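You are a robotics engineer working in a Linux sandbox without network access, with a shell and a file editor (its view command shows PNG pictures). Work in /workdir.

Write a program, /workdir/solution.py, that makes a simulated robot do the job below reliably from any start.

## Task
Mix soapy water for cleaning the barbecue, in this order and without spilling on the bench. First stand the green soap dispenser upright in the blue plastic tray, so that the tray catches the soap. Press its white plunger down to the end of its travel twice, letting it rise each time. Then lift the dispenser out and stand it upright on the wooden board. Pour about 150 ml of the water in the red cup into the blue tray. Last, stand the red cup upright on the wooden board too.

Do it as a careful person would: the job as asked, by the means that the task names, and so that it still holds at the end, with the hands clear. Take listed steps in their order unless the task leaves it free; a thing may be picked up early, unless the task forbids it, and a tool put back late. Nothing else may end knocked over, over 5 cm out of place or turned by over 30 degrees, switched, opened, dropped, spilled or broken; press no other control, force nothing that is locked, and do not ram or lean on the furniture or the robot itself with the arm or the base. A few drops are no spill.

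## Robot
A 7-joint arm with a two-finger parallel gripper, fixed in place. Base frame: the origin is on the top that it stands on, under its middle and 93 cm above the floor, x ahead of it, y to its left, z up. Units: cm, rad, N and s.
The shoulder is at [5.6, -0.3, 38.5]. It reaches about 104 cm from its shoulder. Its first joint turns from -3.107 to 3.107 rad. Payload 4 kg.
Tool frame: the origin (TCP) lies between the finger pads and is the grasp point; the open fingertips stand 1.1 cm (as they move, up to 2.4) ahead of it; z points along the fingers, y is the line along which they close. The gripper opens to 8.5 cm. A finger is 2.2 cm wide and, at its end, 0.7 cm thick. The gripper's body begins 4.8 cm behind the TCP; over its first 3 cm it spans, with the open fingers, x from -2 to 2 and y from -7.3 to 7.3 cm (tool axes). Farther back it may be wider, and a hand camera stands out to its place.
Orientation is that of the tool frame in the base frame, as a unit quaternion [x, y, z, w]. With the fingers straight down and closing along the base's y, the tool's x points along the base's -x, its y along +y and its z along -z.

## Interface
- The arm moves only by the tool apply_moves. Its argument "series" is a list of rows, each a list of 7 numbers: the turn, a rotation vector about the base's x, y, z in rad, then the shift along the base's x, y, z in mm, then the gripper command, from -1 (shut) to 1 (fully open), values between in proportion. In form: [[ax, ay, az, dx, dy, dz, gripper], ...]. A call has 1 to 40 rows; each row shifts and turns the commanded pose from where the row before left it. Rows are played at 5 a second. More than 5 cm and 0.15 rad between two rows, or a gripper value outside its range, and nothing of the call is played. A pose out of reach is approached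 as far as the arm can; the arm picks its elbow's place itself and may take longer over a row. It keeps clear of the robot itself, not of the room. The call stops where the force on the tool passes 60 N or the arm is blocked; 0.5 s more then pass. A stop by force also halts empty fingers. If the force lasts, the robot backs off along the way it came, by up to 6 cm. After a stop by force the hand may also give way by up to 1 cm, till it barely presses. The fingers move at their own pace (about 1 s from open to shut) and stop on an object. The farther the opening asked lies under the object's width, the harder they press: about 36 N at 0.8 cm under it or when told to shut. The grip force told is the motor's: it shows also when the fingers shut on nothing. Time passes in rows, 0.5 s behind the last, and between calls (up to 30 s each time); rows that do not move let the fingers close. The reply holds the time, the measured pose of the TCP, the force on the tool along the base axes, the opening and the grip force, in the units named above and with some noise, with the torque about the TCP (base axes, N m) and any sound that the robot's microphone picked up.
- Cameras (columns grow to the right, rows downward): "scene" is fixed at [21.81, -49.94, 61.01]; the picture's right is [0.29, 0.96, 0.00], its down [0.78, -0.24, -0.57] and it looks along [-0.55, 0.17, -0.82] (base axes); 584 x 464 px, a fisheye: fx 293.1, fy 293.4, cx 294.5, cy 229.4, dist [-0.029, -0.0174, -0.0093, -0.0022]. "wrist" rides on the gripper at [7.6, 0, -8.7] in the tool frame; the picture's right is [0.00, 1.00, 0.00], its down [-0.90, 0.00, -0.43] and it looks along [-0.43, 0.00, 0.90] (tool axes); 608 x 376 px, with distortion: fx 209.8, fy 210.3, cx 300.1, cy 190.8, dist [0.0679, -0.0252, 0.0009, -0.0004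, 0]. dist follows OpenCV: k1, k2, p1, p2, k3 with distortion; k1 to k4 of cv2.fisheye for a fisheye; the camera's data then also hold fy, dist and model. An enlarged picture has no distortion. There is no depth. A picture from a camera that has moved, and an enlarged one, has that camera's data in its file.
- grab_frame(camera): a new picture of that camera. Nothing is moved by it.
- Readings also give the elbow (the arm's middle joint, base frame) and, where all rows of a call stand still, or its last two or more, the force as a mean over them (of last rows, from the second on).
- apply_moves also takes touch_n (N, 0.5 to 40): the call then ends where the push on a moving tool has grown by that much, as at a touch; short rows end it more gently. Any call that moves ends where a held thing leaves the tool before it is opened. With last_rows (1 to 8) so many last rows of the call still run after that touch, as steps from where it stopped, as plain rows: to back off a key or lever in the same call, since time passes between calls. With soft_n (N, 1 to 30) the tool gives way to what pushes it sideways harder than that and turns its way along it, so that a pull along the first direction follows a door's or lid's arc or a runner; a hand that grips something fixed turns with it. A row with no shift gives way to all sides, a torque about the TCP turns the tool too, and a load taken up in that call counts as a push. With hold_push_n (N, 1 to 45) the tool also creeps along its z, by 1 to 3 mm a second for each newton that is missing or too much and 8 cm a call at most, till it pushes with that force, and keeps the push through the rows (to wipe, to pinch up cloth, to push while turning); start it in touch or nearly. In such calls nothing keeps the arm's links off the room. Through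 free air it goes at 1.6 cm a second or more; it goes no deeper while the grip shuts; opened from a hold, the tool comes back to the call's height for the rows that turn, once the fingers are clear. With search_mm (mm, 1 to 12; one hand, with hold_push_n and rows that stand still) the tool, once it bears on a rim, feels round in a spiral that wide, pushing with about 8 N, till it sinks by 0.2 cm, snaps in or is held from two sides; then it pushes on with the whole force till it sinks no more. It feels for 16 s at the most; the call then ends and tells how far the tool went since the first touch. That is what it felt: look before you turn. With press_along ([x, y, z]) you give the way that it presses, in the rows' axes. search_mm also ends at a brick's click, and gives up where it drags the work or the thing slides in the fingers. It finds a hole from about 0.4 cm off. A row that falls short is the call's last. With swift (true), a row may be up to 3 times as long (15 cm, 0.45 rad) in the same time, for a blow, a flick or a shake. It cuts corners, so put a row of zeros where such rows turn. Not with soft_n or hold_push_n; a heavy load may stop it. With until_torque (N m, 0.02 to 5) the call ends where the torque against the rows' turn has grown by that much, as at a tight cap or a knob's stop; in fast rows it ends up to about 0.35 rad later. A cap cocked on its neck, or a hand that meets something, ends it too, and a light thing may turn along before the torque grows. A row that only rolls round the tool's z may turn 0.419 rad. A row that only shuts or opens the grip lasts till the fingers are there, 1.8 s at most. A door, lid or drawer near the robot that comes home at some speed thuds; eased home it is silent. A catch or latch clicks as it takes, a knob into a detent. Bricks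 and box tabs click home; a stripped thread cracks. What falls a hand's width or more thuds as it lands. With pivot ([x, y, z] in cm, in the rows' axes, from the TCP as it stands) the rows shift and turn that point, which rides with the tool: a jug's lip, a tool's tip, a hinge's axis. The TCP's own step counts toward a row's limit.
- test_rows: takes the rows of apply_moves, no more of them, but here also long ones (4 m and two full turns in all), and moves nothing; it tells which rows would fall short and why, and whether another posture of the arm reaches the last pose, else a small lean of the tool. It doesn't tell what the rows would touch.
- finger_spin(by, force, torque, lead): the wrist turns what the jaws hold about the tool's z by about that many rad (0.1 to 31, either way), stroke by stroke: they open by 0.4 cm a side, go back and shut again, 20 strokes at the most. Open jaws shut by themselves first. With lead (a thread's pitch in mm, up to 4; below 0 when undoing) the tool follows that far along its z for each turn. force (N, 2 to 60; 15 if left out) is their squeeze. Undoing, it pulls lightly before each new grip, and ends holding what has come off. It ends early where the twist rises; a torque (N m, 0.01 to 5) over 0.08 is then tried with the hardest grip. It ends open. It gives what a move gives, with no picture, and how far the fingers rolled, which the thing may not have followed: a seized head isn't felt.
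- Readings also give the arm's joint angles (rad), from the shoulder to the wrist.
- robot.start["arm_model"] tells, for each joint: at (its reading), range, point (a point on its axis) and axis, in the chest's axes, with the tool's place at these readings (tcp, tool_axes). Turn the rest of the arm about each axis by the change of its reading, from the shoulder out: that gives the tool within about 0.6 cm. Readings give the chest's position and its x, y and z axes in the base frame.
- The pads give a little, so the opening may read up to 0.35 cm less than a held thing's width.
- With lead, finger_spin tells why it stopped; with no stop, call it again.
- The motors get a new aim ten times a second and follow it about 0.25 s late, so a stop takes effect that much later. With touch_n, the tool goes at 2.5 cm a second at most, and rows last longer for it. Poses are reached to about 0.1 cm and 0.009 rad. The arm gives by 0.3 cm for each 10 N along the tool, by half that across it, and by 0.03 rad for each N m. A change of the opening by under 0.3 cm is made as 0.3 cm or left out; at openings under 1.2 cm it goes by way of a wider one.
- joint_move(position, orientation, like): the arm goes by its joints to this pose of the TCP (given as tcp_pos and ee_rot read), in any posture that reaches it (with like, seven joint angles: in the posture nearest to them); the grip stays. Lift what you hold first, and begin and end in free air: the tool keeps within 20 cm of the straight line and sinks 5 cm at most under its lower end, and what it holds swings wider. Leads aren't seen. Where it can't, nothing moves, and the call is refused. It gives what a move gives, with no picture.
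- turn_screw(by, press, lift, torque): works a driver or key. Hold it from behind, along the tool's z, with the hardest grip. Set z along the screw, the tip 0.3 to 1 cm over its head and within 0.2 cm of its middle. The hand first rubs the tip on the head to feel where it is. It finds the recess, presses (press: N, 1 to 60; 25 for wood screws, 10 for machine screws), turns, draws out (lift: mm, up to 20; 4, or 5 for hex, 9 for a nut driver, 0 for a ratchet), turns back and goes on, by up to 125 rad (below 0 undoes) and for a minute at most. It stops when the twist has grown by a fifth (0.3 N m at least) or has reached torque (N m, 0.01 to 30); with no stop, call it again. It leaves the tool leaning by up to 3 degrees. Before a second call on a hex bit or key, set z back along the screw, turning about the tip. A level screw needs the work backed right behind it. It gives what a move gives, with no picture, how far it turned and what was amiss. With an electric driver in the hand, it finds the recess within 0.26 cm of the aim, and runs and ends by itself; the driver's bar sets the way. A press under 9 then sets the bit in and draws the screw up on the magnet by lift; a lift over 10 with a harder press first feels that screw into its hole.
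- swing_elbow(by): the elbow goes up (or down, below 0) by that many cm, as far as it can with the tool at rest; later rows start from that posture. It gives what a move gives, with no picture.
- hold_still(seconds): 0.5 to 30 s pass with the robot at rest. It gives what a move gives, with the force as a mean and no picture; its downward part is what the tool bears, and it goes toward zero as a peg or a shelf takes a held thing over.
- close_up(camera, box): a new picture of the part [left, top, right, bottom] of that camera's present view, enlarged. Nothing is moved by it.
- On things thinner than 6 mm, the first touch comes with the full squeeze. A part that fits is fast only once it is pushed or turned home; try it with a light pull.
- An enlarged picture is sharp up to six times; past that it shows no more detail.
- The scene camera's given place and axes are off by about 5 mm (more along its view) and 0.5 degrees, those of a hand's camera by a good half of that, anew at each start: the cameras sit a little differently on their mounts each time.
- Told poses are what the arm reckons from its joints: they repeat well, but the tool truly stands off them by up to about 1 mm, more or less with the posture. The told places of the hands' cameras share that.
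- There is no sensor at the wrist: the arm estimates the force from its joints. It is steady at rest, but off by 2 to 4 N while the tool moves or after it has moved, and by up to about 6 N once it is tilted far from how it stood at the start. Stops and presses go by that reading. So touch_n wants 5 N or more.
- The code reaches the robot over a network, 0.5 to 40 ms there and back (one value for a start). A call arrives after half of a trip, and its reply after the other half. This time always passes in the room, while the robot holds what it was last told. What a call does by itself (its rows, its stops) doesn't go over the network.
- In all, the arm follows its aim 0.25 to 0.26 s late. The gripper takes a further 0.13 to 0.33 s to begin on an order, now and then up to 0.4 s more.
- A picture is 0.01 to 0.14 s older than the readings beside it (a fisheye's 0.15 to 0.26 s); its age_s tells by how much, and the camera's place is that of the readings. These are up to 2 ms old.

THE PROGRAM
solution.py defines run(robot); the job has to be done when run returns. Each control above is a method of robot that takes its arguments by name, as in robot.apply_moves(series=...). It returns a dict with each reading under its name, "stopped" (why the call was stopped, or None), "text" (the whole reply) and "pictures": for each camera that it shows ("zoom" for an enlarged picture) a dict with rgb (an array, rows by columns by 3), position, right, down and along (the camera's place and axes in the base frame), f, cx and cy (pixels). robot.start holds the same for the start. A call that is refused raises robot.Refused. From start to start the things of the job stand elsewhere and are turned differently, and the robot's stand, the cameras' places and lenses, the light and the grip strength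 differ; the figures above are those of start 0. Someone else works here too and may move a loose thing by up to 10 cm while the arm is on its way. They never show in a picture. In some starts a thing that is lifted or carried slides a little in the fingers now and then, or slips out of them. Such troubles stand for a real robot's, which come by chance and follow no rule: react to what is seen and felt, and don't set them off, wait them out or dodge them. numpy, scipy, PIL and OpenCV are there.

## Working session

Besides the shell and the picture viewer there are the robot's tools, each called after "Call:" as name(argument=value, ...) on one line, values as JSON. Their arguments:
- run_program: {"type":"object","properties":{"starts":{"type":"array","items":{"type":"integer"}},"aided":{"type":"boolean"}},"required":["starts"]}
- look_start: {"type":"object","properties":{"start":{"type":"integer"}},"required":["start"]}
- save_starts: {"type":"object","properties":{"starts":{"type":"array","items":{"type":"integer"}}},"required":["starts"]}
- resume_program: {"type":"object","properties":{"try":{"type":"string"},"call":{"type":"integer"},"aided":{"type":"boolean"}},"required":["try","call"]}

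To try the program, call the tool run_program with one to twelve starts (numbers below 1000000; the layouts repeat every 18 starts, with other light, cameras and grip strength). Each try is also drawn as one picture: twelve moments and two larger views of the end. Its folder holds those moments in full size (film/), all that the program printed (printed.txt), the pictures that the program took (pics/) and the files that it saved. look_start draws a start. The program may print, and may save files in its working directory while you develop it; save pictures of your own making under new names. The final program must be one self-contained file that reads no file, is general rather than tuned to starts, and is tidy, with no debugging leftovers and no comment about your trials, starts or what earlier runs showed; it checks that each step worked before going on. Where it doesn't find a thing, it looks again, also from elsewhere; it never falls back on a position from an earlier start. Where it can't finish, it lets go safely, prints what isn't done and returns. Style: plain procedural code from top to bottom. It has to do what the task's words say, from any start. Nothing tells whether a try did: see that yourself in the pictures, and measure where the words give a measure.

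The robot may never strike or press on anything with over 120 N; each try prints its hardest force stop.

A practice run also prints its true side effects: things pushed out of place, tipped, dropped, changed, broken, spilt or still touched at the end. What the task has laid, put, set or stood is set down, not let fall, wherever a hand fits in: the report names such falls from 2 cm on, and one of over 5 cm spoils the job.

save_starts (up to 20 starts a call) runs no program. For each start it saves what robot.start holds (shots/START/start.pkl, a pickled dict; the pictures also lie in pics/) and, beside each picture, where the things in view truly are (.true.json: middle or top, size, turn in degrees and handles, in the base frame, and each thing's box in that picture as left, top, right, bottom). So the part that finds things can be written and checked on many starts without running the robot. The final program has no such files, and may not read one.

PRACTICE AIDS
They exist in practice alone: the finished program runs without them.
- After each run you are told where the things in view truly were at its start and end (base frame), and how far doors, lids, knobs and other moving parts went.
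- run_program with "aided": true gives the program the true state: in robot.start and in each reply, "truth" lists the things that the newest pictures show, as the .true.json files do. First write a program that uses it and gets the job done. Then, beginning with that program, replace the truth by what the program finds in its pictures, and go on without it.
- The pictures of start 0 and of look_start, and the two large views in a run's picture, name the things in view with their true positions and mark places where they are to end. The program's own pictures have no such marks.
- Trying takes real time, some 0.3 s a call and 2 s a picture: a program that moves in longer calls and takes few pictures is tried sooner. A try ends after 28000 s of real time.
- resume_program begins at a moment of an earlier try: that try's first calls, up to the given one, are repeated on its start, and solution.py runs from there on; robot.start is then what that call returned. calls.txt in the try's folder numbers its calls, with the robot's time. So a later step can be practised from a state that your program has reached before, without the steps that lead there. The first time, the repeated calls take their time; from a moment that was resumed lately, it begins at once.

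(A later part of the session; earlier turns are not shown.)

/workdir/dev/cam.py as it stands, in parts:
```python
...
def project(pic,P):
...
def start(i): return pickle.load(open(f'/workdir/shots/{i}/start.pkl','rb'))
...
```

View /tmp/m.png

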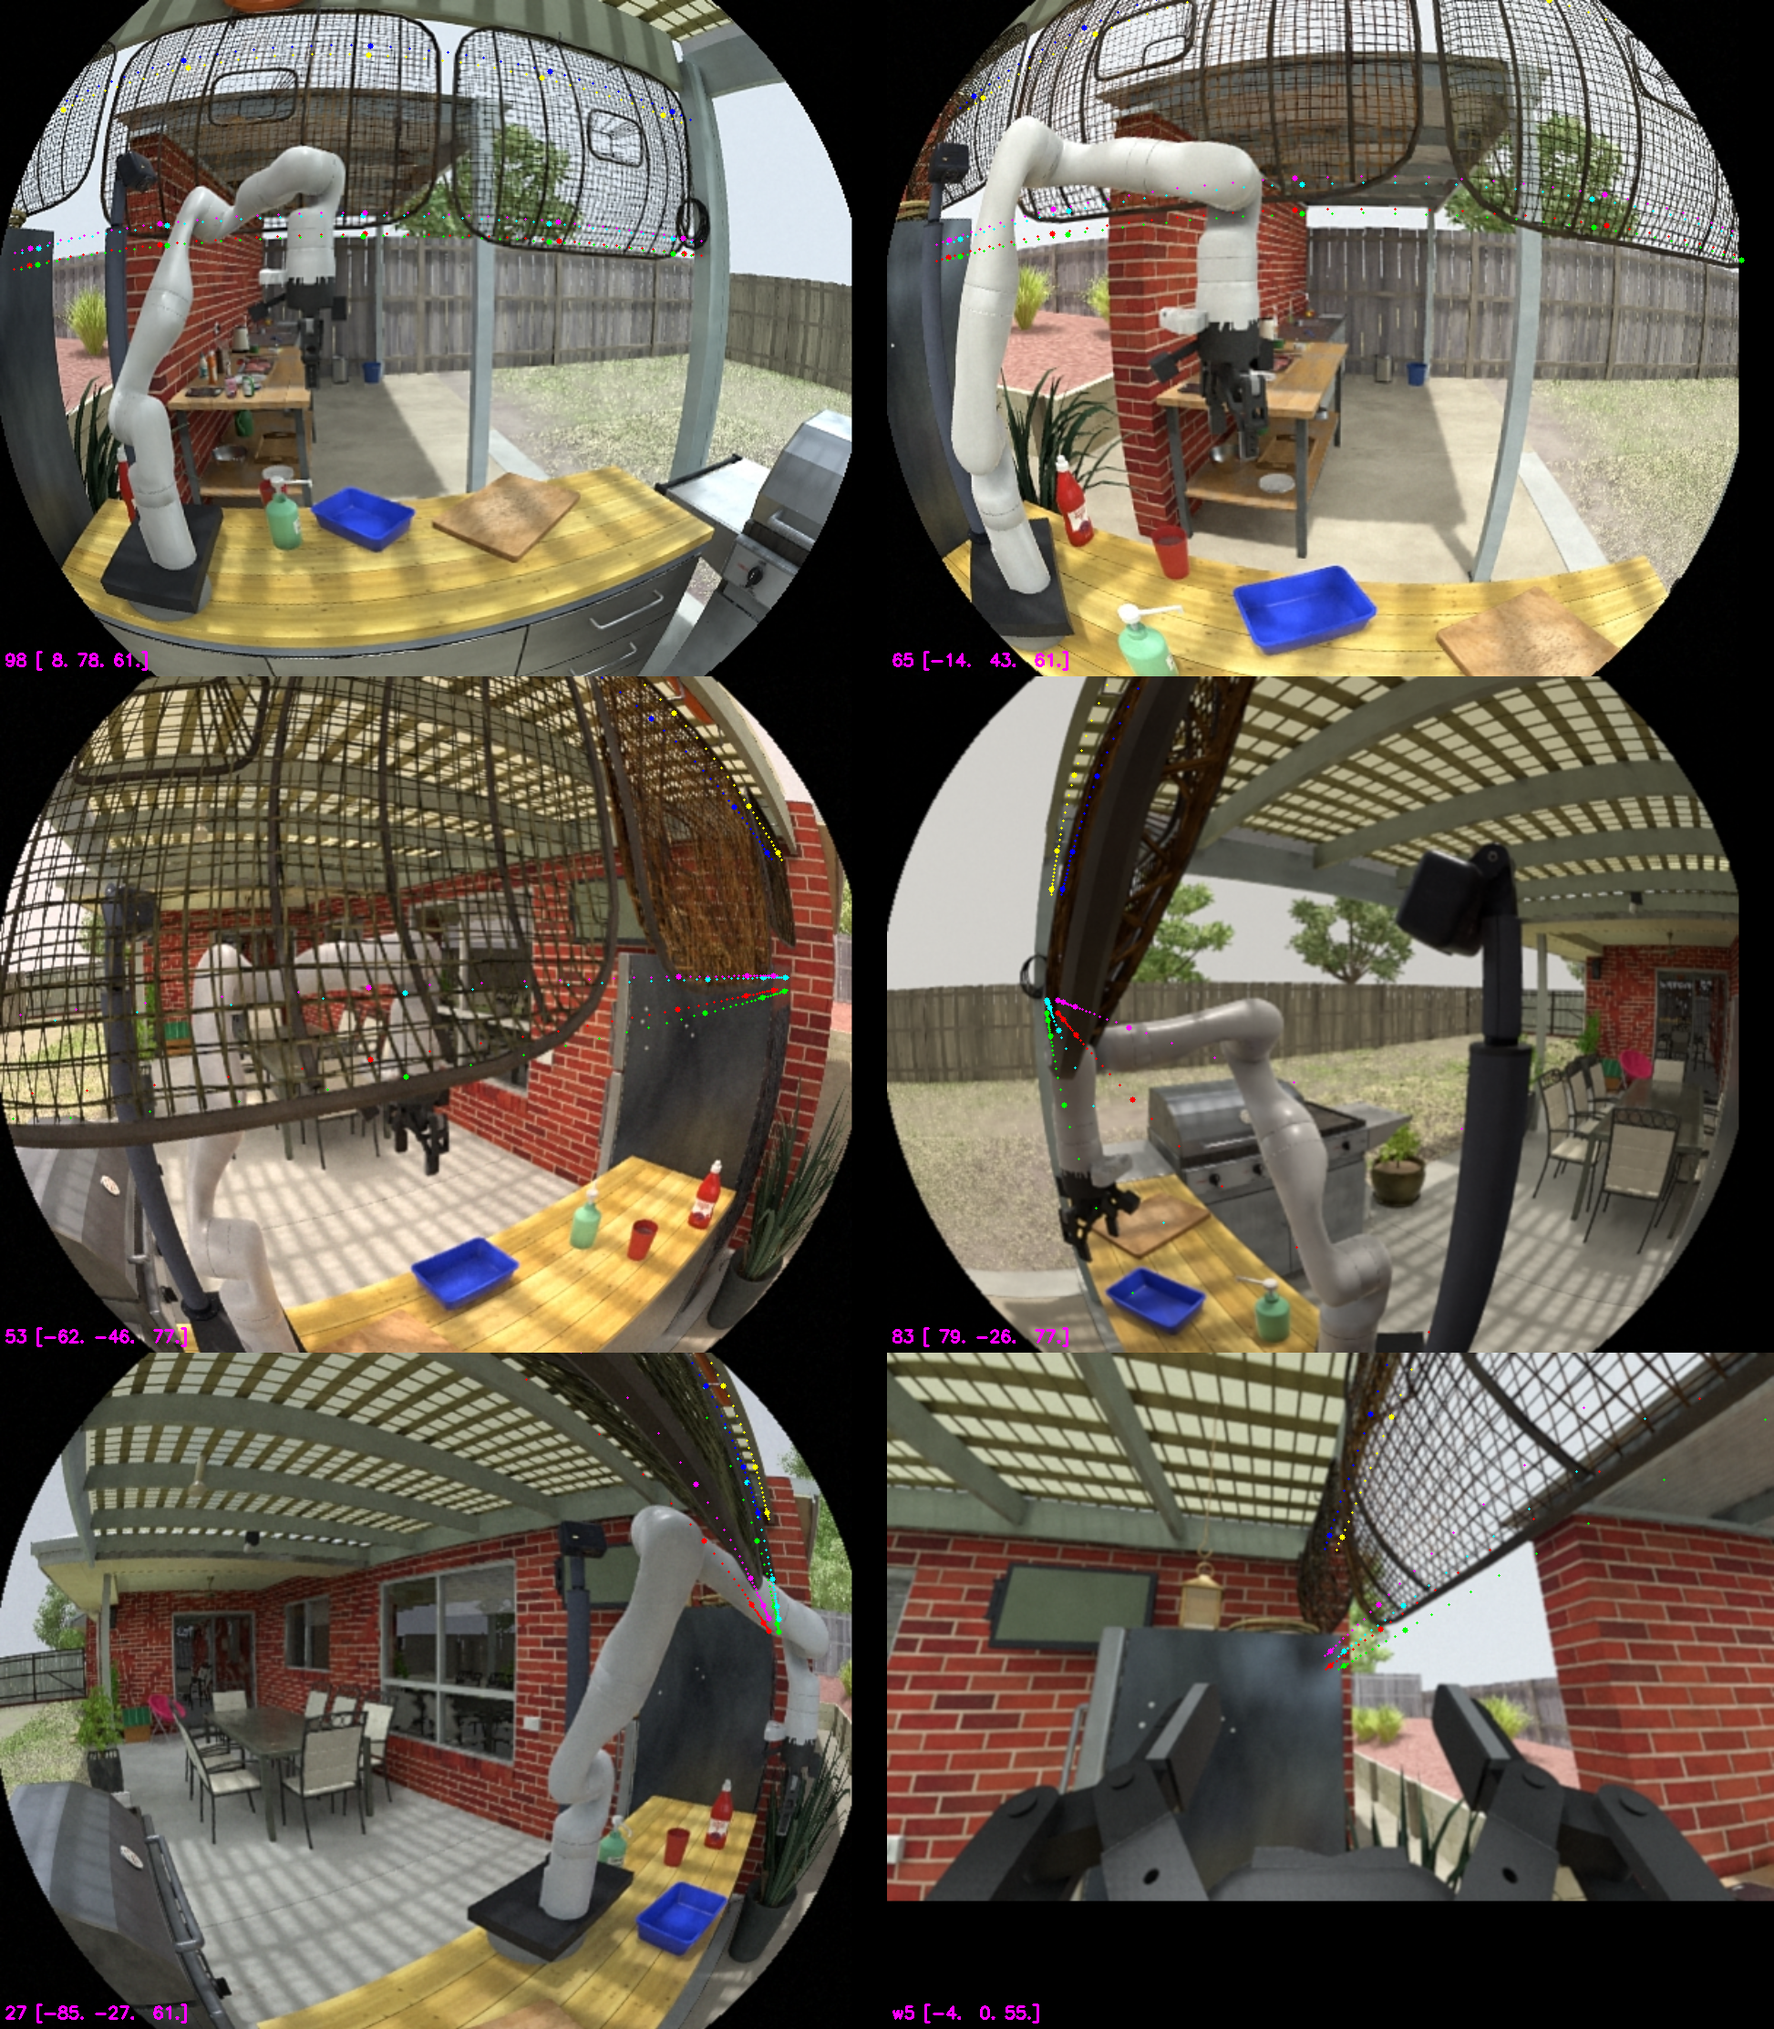

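```bash
cd /workdir/dev; cat > fing.py <<'E'
from cam import *
from scipy.spatial.transform import Rotation
ims=[]
for i in (18,19,20,21,22,23):
    s=start(i); p=s['pictures']['wrist']; R=Rotation.from_quat(s['ee_rot']).as_matrix(); t=np.array(s['tcp_pos'])
    k=5; x0,y0=160,215
    im=cv2.resize(np.ascontiguousarray(p['rgb'][y0:y0+100,x0:x0+290,::-1]),None,fx=k,fy=k,interpolation=cv2.INTER_CUBIC)
    im=(255*(im/255.)**0.7).astype('u1')
    for sg in(-1,1):
        C=np.array([(1.1,4.95,-2.0),(1.1,4.95,1.1),(1.1,4.25,1.1),(-1.1,4.25,1.1),(-1.1,4.25,-2.6)])*[1,sg,1]
        uv,_=project(p,C@R.T+t)
        cv2.polylines(im,[((uv-[x0,y0]+.5)*k).round().astype('i4')],False,(255,0,255),1)
    ims.append(im[:330])
cv2.imwrite('/tmp/m.png',np.vstack(ims))
E
python fing.py
```

```text
(no output)
```

View /tmp/m.png

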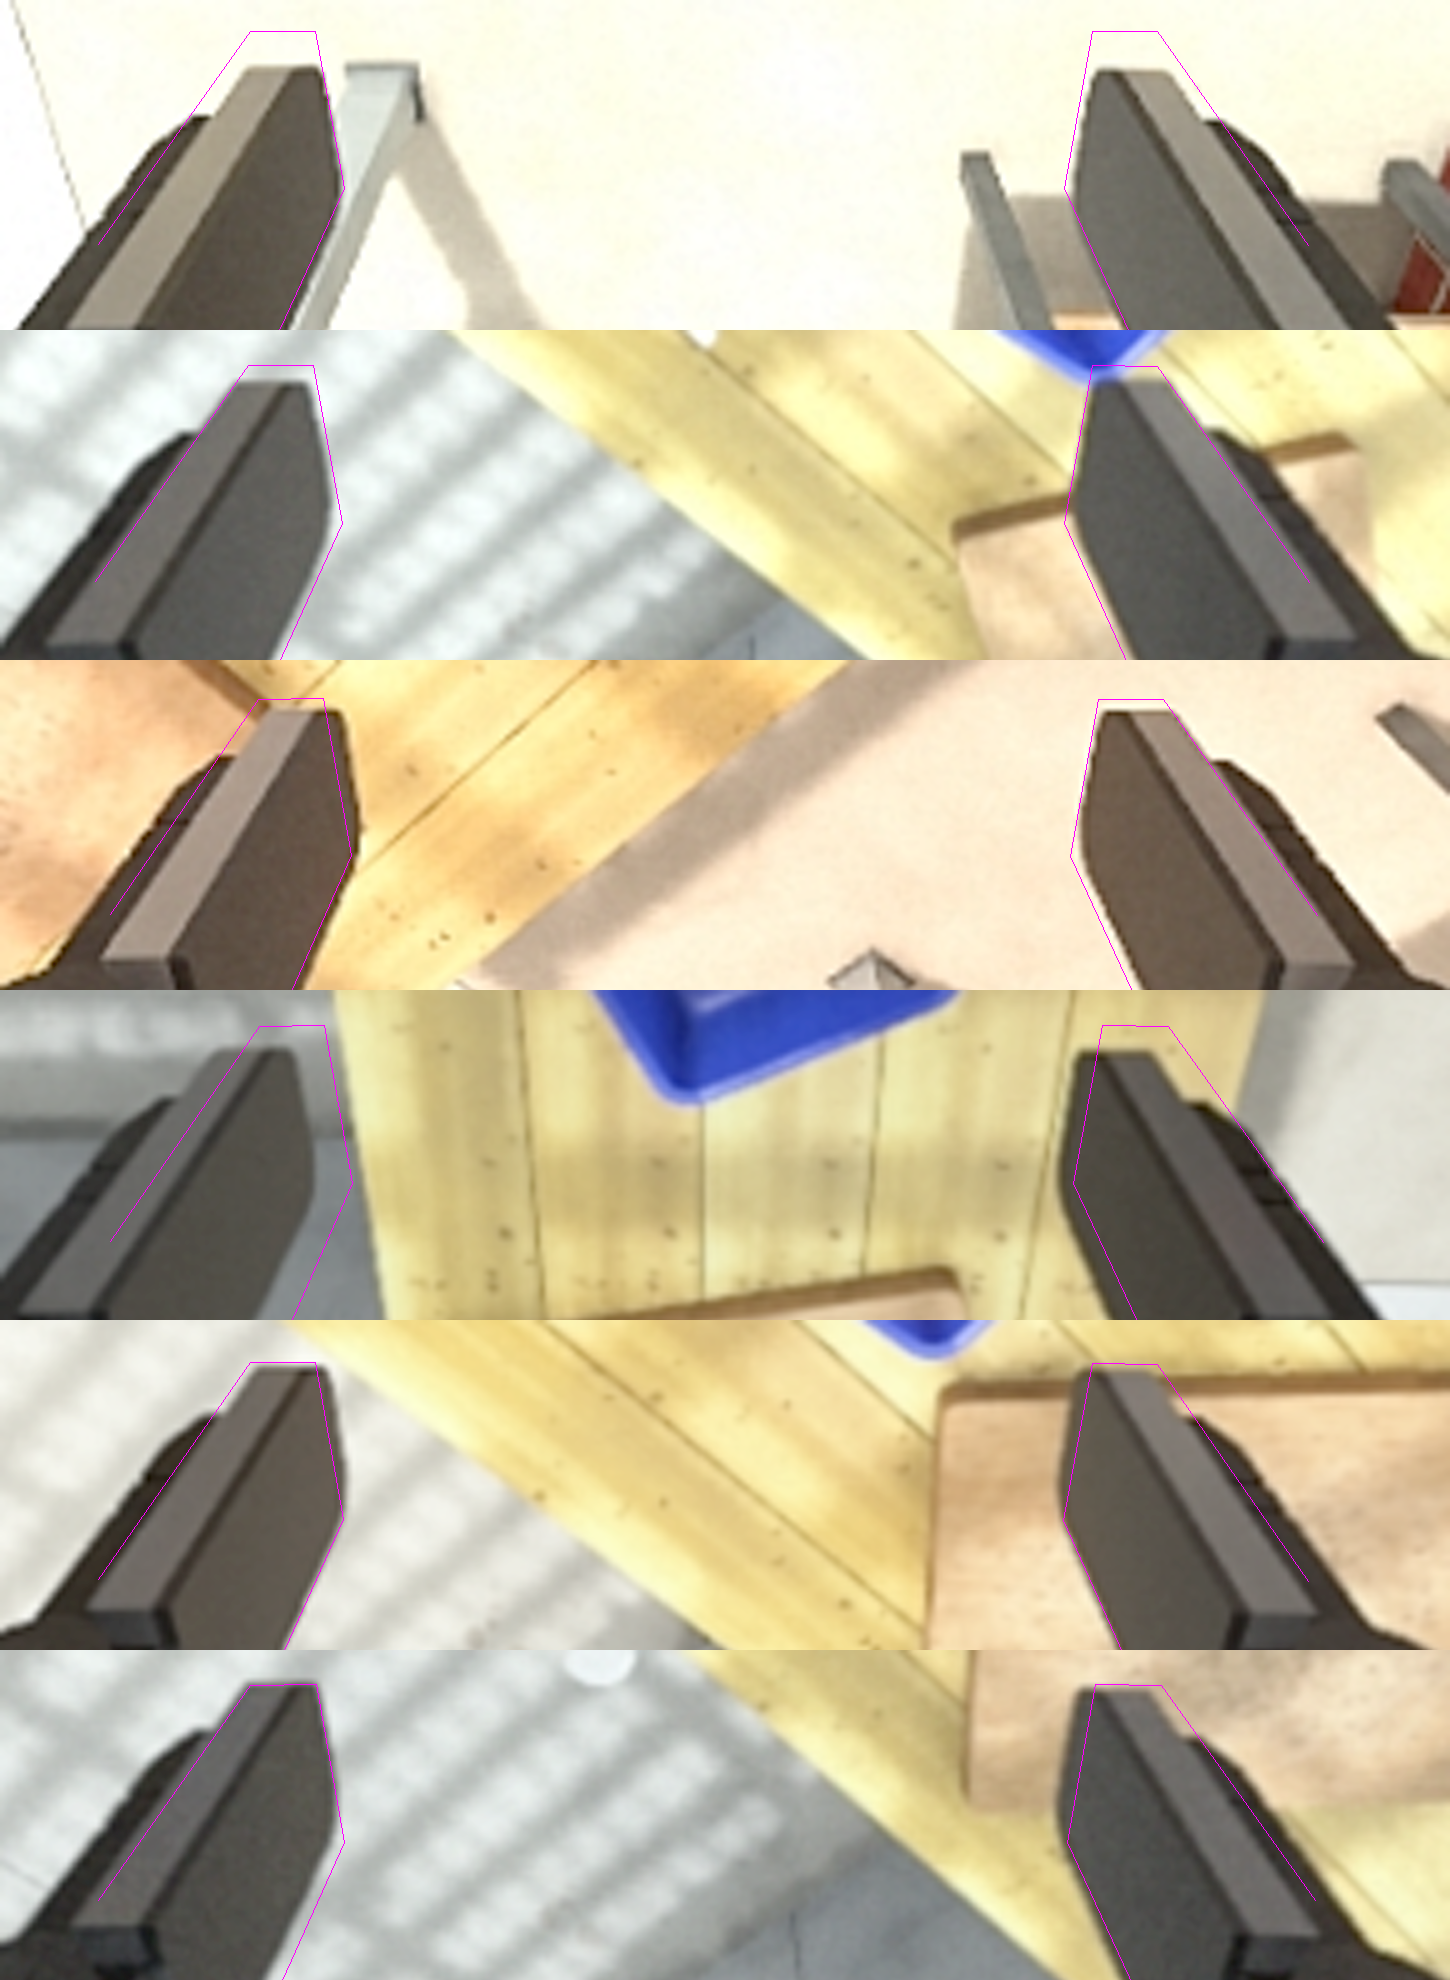

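```bash
cd /workdir && ls -la . parts dev && wc -l parts/* && cat parts/10_head.py parts/20_kin.py
```

```text
.:
total 76
drwxr-xr-x   8 agent agent  4096 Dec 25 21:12 .
drwxr-xr-x  22 root  root   4096 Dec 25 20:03 ..
drwxr-xr-x   2 agent agent  4096 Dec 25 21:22 dev
-rw-r--r--   1 agent agent   958 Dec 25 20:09 ov.py
drwxr-xr-x   2 agent agent  4096 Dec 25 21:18 parts
drwxr-xr-x   2 agent agent  4096 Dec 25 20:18 pics
drwxr-xr-x  24 agent agent  4096 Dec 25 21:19 runs
drwxr-xr-x 120 agent agent  4096 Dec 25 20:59 shots
-rw-r--r--   1 agent agent 37967 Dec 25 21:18 solution.py
drwxr-xr-x   3 agent agent  4096 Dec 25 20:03 start0

dev:
total 104
drwxr-xr-x 2 agent agent  4096 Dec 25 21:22 .
drwxr-xr-x 8 agent agent  4096 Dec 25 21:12 ..
-rw-r--r-- 1 agent agent  1130 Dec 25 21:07 BENCH.pkl
-rw-r--r-- 1 agent agent 19783 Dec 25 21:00 TH.pkl
-rw-r--r-- 1 agent agent   833 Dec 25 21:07 b1.py
-rw-r--r-- 1 agent agent  1614 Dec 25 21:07 b2.py
-rw-r--r-- 1 agent agent  1972 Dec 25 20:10 base.py
-rw-r--r-- 1 agent agent  1747 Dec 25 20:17 cam.py
-rw-r--r-- 1 agent agent   717 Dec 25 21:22 fing.py
-rw-r--r-- 1 agent agent  1006 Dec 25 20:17 kin.py
-rw-r--r-- 1 agent agent   445 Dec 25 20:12 mont.py
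-rw-r--r-- 1 agent agent  1216 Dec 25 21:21 nets.py
-rw-r--r-- 1 agent agent   802 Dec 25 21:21 nets2.py
-rw-r--r-- 1 agent agent  1696 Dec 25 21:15 pe1.py
-rw-r--r-- 1 agent agent  1792 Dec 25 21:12 pl1.py
-rw-r--r-- 1 agent agent   637 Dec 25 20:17 t1.py
-rw-r--r-- 1 agent agent   887 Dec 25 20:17 t2.py
-rw-r--r-- 1 agent agent  1223 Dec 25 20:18 t3.py
-rw-r--r-- 1 agent agent   958 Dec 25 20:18 t4.py
-rw-r--r-- 1 agent agent  1484 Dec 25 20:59 t5.py
-rw-r--r-- 1 agent agent  1815 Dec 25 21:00 t6.py
-rw-r--r-- 1 agent agent  3468 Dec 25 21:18 tail.py

parts:
total 52
drwxr-xr-x 2 agent agent  4096 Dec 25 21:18 .
drwxr-xr-x 8 agent agent  4096 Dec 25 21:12 ..
-rw-r--r-- 1 agent agent  2944 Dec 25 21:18 10_head.py
-rw-r--r-- 1 agent agent 10776 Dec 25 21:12 20_kin.py
-rw-r--r-- 1 agent agent 11310 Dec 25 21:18 30_see.py
-rw-r--r-- 1 agent agent  8953 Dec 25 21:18 40_move.py
-rw-r--r-- 1 agent agent   516 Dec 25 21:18 90_surveyonly.py
   59 parts/10_head.py
  208 parts/20_kin.py
  205 parts/30_see.py
  201 parts/40_move.py
   11 parts/90_surveyonly.py
  684 total
"""Mix soapy water: dispenser into the tray, two pumps, dispenser onto the board,
150 ml from the cup into the tray, cup onto the board.  Units: cm, rad, N, ml.

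The state of the work is kept in one dict, `job`.  The place of a thing is
[x, y, z of its foot, turn]; the dispenser's turn is the direction of its spout.
"""
import cv2
import numpy as np
from scipy.spatial.transform import Rotation

UP = np.array([0.0, 0.0, 1.0])
POUR_ML = 150.0

# Shapes, as slices: height, half length, half width, radius of the corners.
SHAPES = {
    "bench": [(0.0, 82.5, 25.0, 0.5)],
    "board": [(0.0, 18.0, 12.5, 1.0), (2.2, 18.0, 12.5, 1.0)],
    "tray": [(0.0, 9.0, 6.0, 1.5), (5.5, 10.5, 7.5, 2.2)],
    "dispenser": [(0.0, 3.6, 3.6, 3.6), (0.6, 3.8, 3.8, 3.8), (9.4, 3.8, 3.8, 3.8), (11.8, 1.6, 1.6, 1.6)],
    "cup": [(0.0, 2.8, 2.8, 2.8), (10.0, 3.7, 3.7, 3.7)],
    "bottle": [(0.0, 3.2, 3.2, 3.2), (12.0, 3.2, 3.2, 3.2), (19.0, 1.3, 1.3, 1.3)],
}
TRAY_FLOOR, BOARD_TOP = 0.4, 2.2
PLUNGER_TOP, PLUNGER_TRAVEL = 17.6, 1.3
SPOUT_LENGTH, SPOUT_HEIGHT = 8.3, 16.8

# What the arm keeps clear of, as upright blocks: offset along the turn, half length, half width, radius, height.
BLOCKS = {
    "bench": [(0.0, 82.5, 25.0, 0.5, 0.3)],
    "board": [(0.0, 18.0, 12.5, 1.0, 2.5)],
    "tray": [(0.0, 10.8, 7.8, 2.2, 5.8)],
    "dispenser": [(0.0, 4.4, 4.4, 4.4, 12.0), (3.5, 5.8, 2.2, 2.2, 18.2)],
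    "cup": [(0.0, 4.3, 4.3, 4.3, 10.5)],
    "bottle": [(0.0, 5.0, 5.0, 5.0, 23.5)],
}
# The robot's own plate, column and mast: x, y, turn, half length, half width, radius, height.
STAND = [(0.0, 4.5, 0.0, 11.5, 17.5, 1.0, 10.5), (6.0, 0.0, 0.0, 7.0, 7.0, 7.0, 45.0),
         (-6.5, 17.0, 0.0, 4.0, 4.0, 4.0, 95.0)]
# The hand as balls in the tool frame: x, y, z, radius.
HAND = np.array([(0, 4.6, 0, 1.2), (0, -4.6, 0, 1.2), (0, 5.2, -3, 1.7), (0, -5.2, -3, 1.7),
                 (0, 5.2, -6.3, 2.2), (0, -5.2, -6.3, 2.2), (0, 0, -10.5, 4.1), (0, 0, -15, 4.2),
                 (0, 0, -20, 4.4), (0, 0, -25.5, 4.6), (8, 0, -9.8, 3.2), (5.5, 2.5, -16, 2.5), (5.5, -2.5, -16, 2.5)])
# Joint angles between which straight moves keep the arm's posture.
EASY_LOW = np.array([-2.85, -2.0, -2.7, 0.17, -2.7, -1.85, -2.7])
EASY_HIGH = np.array([2.85, 2.0, 2.7, 2.35, 2.7, 1.85, 2.7])
BLOCKED = 50.0  # the cost from which a posture or a path is not used

CAMERA = np.array([7.6, 0.0, -8.7])  # the hand camera in the tool frame
CAMERA_ALONG, CAMERA_DOWN = np.array([-0.43, 0.0, 0.9]), np.array([-0.9, 0.0, -0.43])
# The least quality of fit at which a thing counts as seen.
SEEN = {"tray": 0.42, "board": 0.2, "dispenser": 0.38, "cup": 0.48, "bottle": 0.25}

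HEADINGS = np.radians(np.arange(0, 360, 10.0))
GRIP_DIPS = np.radians([15.0, 22.0, 30.0])
GRIP_HEIGHT = {"dispenser": 7.6, "cup": 7.2}
GRIP_WIDTH = {"dispenser": 7.45, "cup": 7.05}
GRIP_SHORT = 0.3  # the TCP stays this far short of a thing's axis
STAND_OFF, LIFT = 12.0, 9.0
OPEN, SHUT = 1.0, -1.0


# ---------------------------------------------------------------- geometry

def spin(axis, angle):
    """Rotation matrices about one unit axis."""
    cross = np.cross(np.eye(3), axis)
    angle = np.asarray(angle, float)[..., None, None]
    return np.eye(3) + np.sin(angle) * cross + (1 - np.cos(angle)) * (cross @ cross)


def level(heading):
    """Level unit vectors."""
    return np.stack([np.cos(heading), np.sin(heading), np.zeros_like(heading)], -1)


def facing(heading, dip):
    """Tool axes: the fingers point along the heading and dip below level, the camera is on top."""
    return spin(UP, heading) @ spin([0, 1, 0], dip) @ np.array([[0.0, 0, 1], [0, -1, 0], [1, 0, 0]])


def wrapped(angle):
    return (angle + np.pi) % (2 * np.pi) - np.pi


def ramp(x, low, high):
    return np.clip((x - low) / (high - low), 0, 1)


def combinations(*values):
    """Every combination of the given values, as one flat array for each."""
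    return [grid.ravel() for grid in np.meshgrid(*values, indexing="ij")]


def local(place, points):
    """Points in the frame of a thing."""
    return (points - place[:3]) @ spin(UP, place[3])


def outside(x, y, length, width, radius):
    """Signed distance from a rounded rectangle with the given half sides."""
    x, y = np.abs(x) - length + radius, np.abs(y) - width + radius
    return np.hypot(np.maximum(x, 0), np.maximum(y, 0)) + np.minimum(np.maximum(x, y), 0) - radius


# ---------------------------------------------------------------- the arm's joints

def arm_model(start):
    model, chest = start["arm_model"], np.array(start["chest position"])
    axis = np.array(model["axis"], float)
    tool = Rotation.from_matrix(np.array(model["tool_axes"]).T).as_matrix()
    return {"at": np.array(model["at"]), "range": np.array(model["range"]), "point": model["point"] + chest,
            "axis": axis / np.linalg.norm(axis, axis=1, keepdims=True), "tcp": model["tcp"] + chest, "tool": tool}


def chain(arm, q):
    """The joints' points and axes, the TCP and the tool axes for arrays of joint angles."""
    turn, shift = np.tile(np.eye(3), q.shape[:-1] + (1, 1)), np.zeros(q.shape[:-1] + (3,))
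    points, axes = [], []
    for i in range(7):
        points.append(turn @ arm["point"][i] + shift)
        axes.append(turn @ arm["axis"][i])
        turn = turn @ spin(arm["axis"][i], q[..., i] - arm["at"][i])
        shift = points[i] - turn @ arm["point"][i]
    return np.stack(points, -2), np.stack(axes, -2), turn @ arm["tcp"] + shift, turn @ arm["tool"]


def least_motion(effects, miss):
    """The smallest joint motion that makes up a miss, from each joint's effect on it."""
    square = effects.swapaxes(-1, -2) @ effects + 1e-5 * np.eye(miss.shape[-1])
    return (effects @ np.linalg.solve(square, miss[..., None]))[..., 0]


def follow(arm, q, tcp, tool, rounds):
    """Joint angles after a short straight move to a pose, and whether the pose is reached."""
    for _ in range(rounds):
        points, axes, at, held = chain(arm, q)
        miss = np.concatenate([(tcp - at) / 100, np.cross(held, tool, axis=-2).sum(-1) / 2], -1)
        effects = np.concatenate([np.cross(axes, at[..., None, :] - points) / 100, axes], -1)
        q = q + np.clip(least_motion(effects, miss), -0.4, 0.4)
    return q, np.abs(miss).max(-1) < 0.003


def postures(arm, tcp, tool):
    """Rough joint angles for each pose, with the elbow swung to either side and the wrist bent either way."""
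    shoulder, elbow, wrist = arm["point"][1::2]
    upper, fore, hand = (np.linalg.norm(v) for v in (elbow - shoulder, wrist - elbow, arm["tcp"] - wrist))
    q3, side = combinations([-1.3, -0.9, -0.45, 0, 0.45, 0.9, 1.3], [-1, 1])
    x, y, z = (tcp - hand * tool[:, :, 2] - (arm["point"][0] * [1, 1, 0] + shoulder * UP)).T[:, :, None]
    q4 = np.arccos(np.clip((x * x + y * y + z * z - upper ** 2 - fore ** 2) / (2 * upper * fore), -1, 0.995))
    a, b, c = fore * np.sin(q4) * np.cos(q3), -fore * np.sin(q4) * np.sin(q3), upper + fore * np.cos(q4)
    q2 = np.arccos(np.clip(z / np.hypot(a, c), -1, 1)) - np.arctan2(a, c)
    q1 = wrapped(np.arctan2(y, x) - np.arctan2(b, a * np.cos(q2) + c * np.sin(q2)))
    forearm = spin(UP, q1) @ spin([0, 1, 0], q2) @ spin(UP, -q3) @ spin([0, 1, 0], q4)
    rest = forearm.swapaxes(-1, -2) @ tool[:, None] * [-1, -1, 1]
    q5 = -np.arctan2(side * rest[..., 1, 2], side * rest[..., 0, 2])
    q6 = side * np.arccos(np.clip(rest[..., 2, 2], -1, 1))
    q7 = -np.arctan2(side * rest[..., 2, 1], -side * rest[..., 2, 0])
    return np.stack(np.broadcast_arrays(q1, q2, q3, q4, q5, q6, q7), -1)


def kept_upright(arm, q, up):
    """The nearest joint angles at which the tool-frame vector `up` points up."""
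    for _ in range(4):
        _, axes, _, tool = chain(arm, q)
        q = q + least_motion(axes[..., :2], np.cross(tool @ up, UP)[..., :2])
    return q


# ---------------------------------------------------------------- keeping clear

def arm_balls(arm, q, load=()):
    """Centres and radii of balls round the upper arm (the first five), forearm, hand and load."""
    points, axes, tcp, tool = chain(arm, q)
    shoulder, elbow, wrist = points[..., 1, :], points[..., 3, :], points[..., 5, :]
    links = [shoulder + s * (elbow - shoulder) for s in (0.35, 0.55, 0.75)]
    links += [elbow + s * axes[..., 3, :] for s in (-3.2, 3.2)]
    links += [elbow + s * (wrist - elbow) for s in (0.25, 0.5, 0.75)]
    links += [wrist + s * axes[..., 5, :] for s in (-2.6, 2.6)]
    hand = np.vstack([HAND, *load])
    centres = np.concatenate([np.stack(links, -2), tcp[..., None, :] + hand[:, :3] @ tool.swapaxes(-1, -2)], -2)
    return centres, np.concatenate([[5.0] * 5, [4.6] * 3, [4.4] * 2, hand[:, 3]])


def crowding(job, q, skip=(), load=()):
    """Cost of how near the arm comes to the things, to its own stand and to the room."""
    centres, radii = arm_balls(job["arm"], q, load)
    x, y, z = np.moveaxis(centres.astype(np.float32), -1, 0)
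    radii = radii.astype(np.float32)
    blocks = [(*(place[:2] + offset * level(place[3])[:2]), place[3], length, width, radius, place[2] + height)
              for name, place in job["things"].items() if name not in skip
              for offset, length, width, radius, height in BLOCKS[name]]
    gaps = []
    for number, block in enumerate(STAND + blocks):
        bx, by, turn, length, width, radius, top = map(float, block)
        cos, sin = float(np.cos(turn)), float(np.sin(turn))
        side = outside((x - bx) * cos + (y - by) * sin, (y - by) * cos - (x - bx) * sin, length, width, radius)
        gap = outside(np.maximum(side, -20) + 20, np.maximum(z - top, -20) + 20, 20, 20, 0) - radii
        gaps.append(gap[..., 5 if number < 2 else 0:].min(-1))
    apart = np.linalg.norm(centres[..., :3, None, :] - centres[..., None, 10:, :], axis=-1)
    gaps.append((apart - radii[10:]).min((-1, -2)) - 5.5)
    # Furniture stands at the bench's ends and corners, and things hang above its long edges.
    along, across, _ = np.abs(np.moveaxis(local(job["things"]["bench"], centres), -1, 0))
    edge = max(26.0, abs(local(job["things"]["bench"], job["arm"]["point"][0])[1]) + 20)
    gaps.append((82.0 - along - radii).min(-1))
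    gaps.append((outside(np.maximum(edge - across + 40, 0), np.maximum(105 - z, 0), 40, 40, 0) - radii).min(-1))
    gaps.append((outside(np.hypot(along - 85, across - 52), np.maximum(z, 0), 24, 30, 10) - radii).min(-1))
    gaps = np.stack(gaps, -1)
    overhang = ramp((across + radii).max(-1), 28, 60)
    return (ramp(gaps, 5, 0) ** 2 + BLOCKED * (gaps < 0) - 10 * np.minimum(gaps, 0)).sum(-1) + overhang


def awkwardness(q):
    """Cost of joints near their ends and of a swung elbow."""
    room = np.minimum(q - EASY_LOW, EASY_HIGH - q)
    return (ramp(room, 0.35, 0) ** 2 + BLOCKED * (room < 0)).sum(-1) + 0.3 * np.abs(q[..., 2])


def stances(job, tcp, tool, skip=(), extra=0.0):
    """Ways to run tracks of poses (track, step, ...) by straight moves, the cheapest first.

    Gives the cost, the track's number and the joint angles at its first pose for each way.
    """
    tool = np.broadcast_to(tool, tcp.shape[:2] + (3, 3))
    rough = postures(job["arm"], tcp[:, 0], tool[:, 0])
    track, kind = np.nonzero(((rough > EASY_LOW - 0.15) & (rough < EASY_HIGH + 0.15)).all(-1))
    first = q = rough[track, kind]
    cost = np.zeros(len(q))
    for step in range(tcp.shape[1]):
        before = q
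        q, reached = follow(job["arm"], q, tcp[track, step], tool[track, step], 4 if step == 0 else 3)
        first, jump = (q, 0.0) if step == 0 else (first, np.abs(q - before).max(-1))
        cost = np.maximum(cost, awkwardness(q) + crowding(job, q, skip) + 2 * ramp(jump, 0.3, 0.6))
        keep = reached & (cost < BLOCKED) & (jump < 0.6)
        track, first, q, cost = track[keep], first[keep], q[keep], cost[keep]
    cost = cost + np.broadcast_to(extra, len(tcp))[track]
    order = np.argsort(cost)[:np.sum(cost < BLOCKED)]
    return cost[order], track[order], first[order]


def route(job, goal):
    """A path in joint space from the present posture to the goal, and its cost.  A load stays upright."""
    arm, held, steps = job["arm"], job["held"], np.linspace(0, 1, 33)[:, None]
    straight = job["q"] + steps * (goal - job["q"])
    waves = np.sin(np.pi * steps * [1, 2, 3])
    mean, spread = np.zeros((3, 7)), np.outer([0.45, 0.2, 0.1], np.ones(7))
    best, best_cost = None, np.inf
    for attempt in range(14):
        bends = mean + spread * job["dice"].standard_normal((110 if attempt else 1, 3, 7)) * (attempt > 0)
        paths = straight + waves @ bends
        if held:
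            paths = kept_upright(arm, paths, held["up"])
        paths[:, 0], paths[:, -1] = job["q"], goal
        near = crowding(job, paths, load=held["balls"] if held else ())
        # Nearness that the path begins or ends with is no fault of the path, as long as it fades.
        near = np.maximum(near - near[:, :1] * ramp(steps.T, 0.5, 0.1) - near[:, -1:] * ramp(steps.T, 0.5, 0.9), 0)
        beyond = np.maximum(arm["range"][:, 0] + 0.04 - paths, paths - arm["range"][:, 1] + 0.04)[:, 2:]
        hops = np.linalg.norm(np.diff(paths, axis=1), axis=-1)
        faults = near.max(1) + 4 * near.mean(1) + (BLOCKED * (beyond > 0) + 50 * np.maximum(beyond, 0)).max((1, 2))
        cost = faults + 0.3 * hops.sum(1) + BLOCKED * ramp(hops.max(1), 0.4, 0.6)
        order = np.argsort(cost)
        if cost[order[0]] < best_cost:
            best, best_cost, best_faults = paths[order[0]], cost[order[0]], faults[order[0]]
        if best_faults < 0.3 and best_cost < BLOCKED and attempt not in (1, 2, 3):
            break
        if attempt:
            mean, spread = bends[order[:12]].mean(0), 0.5 * spread + 0.6 * bends[order[:12]].std(0)
    return best, best_cost
```

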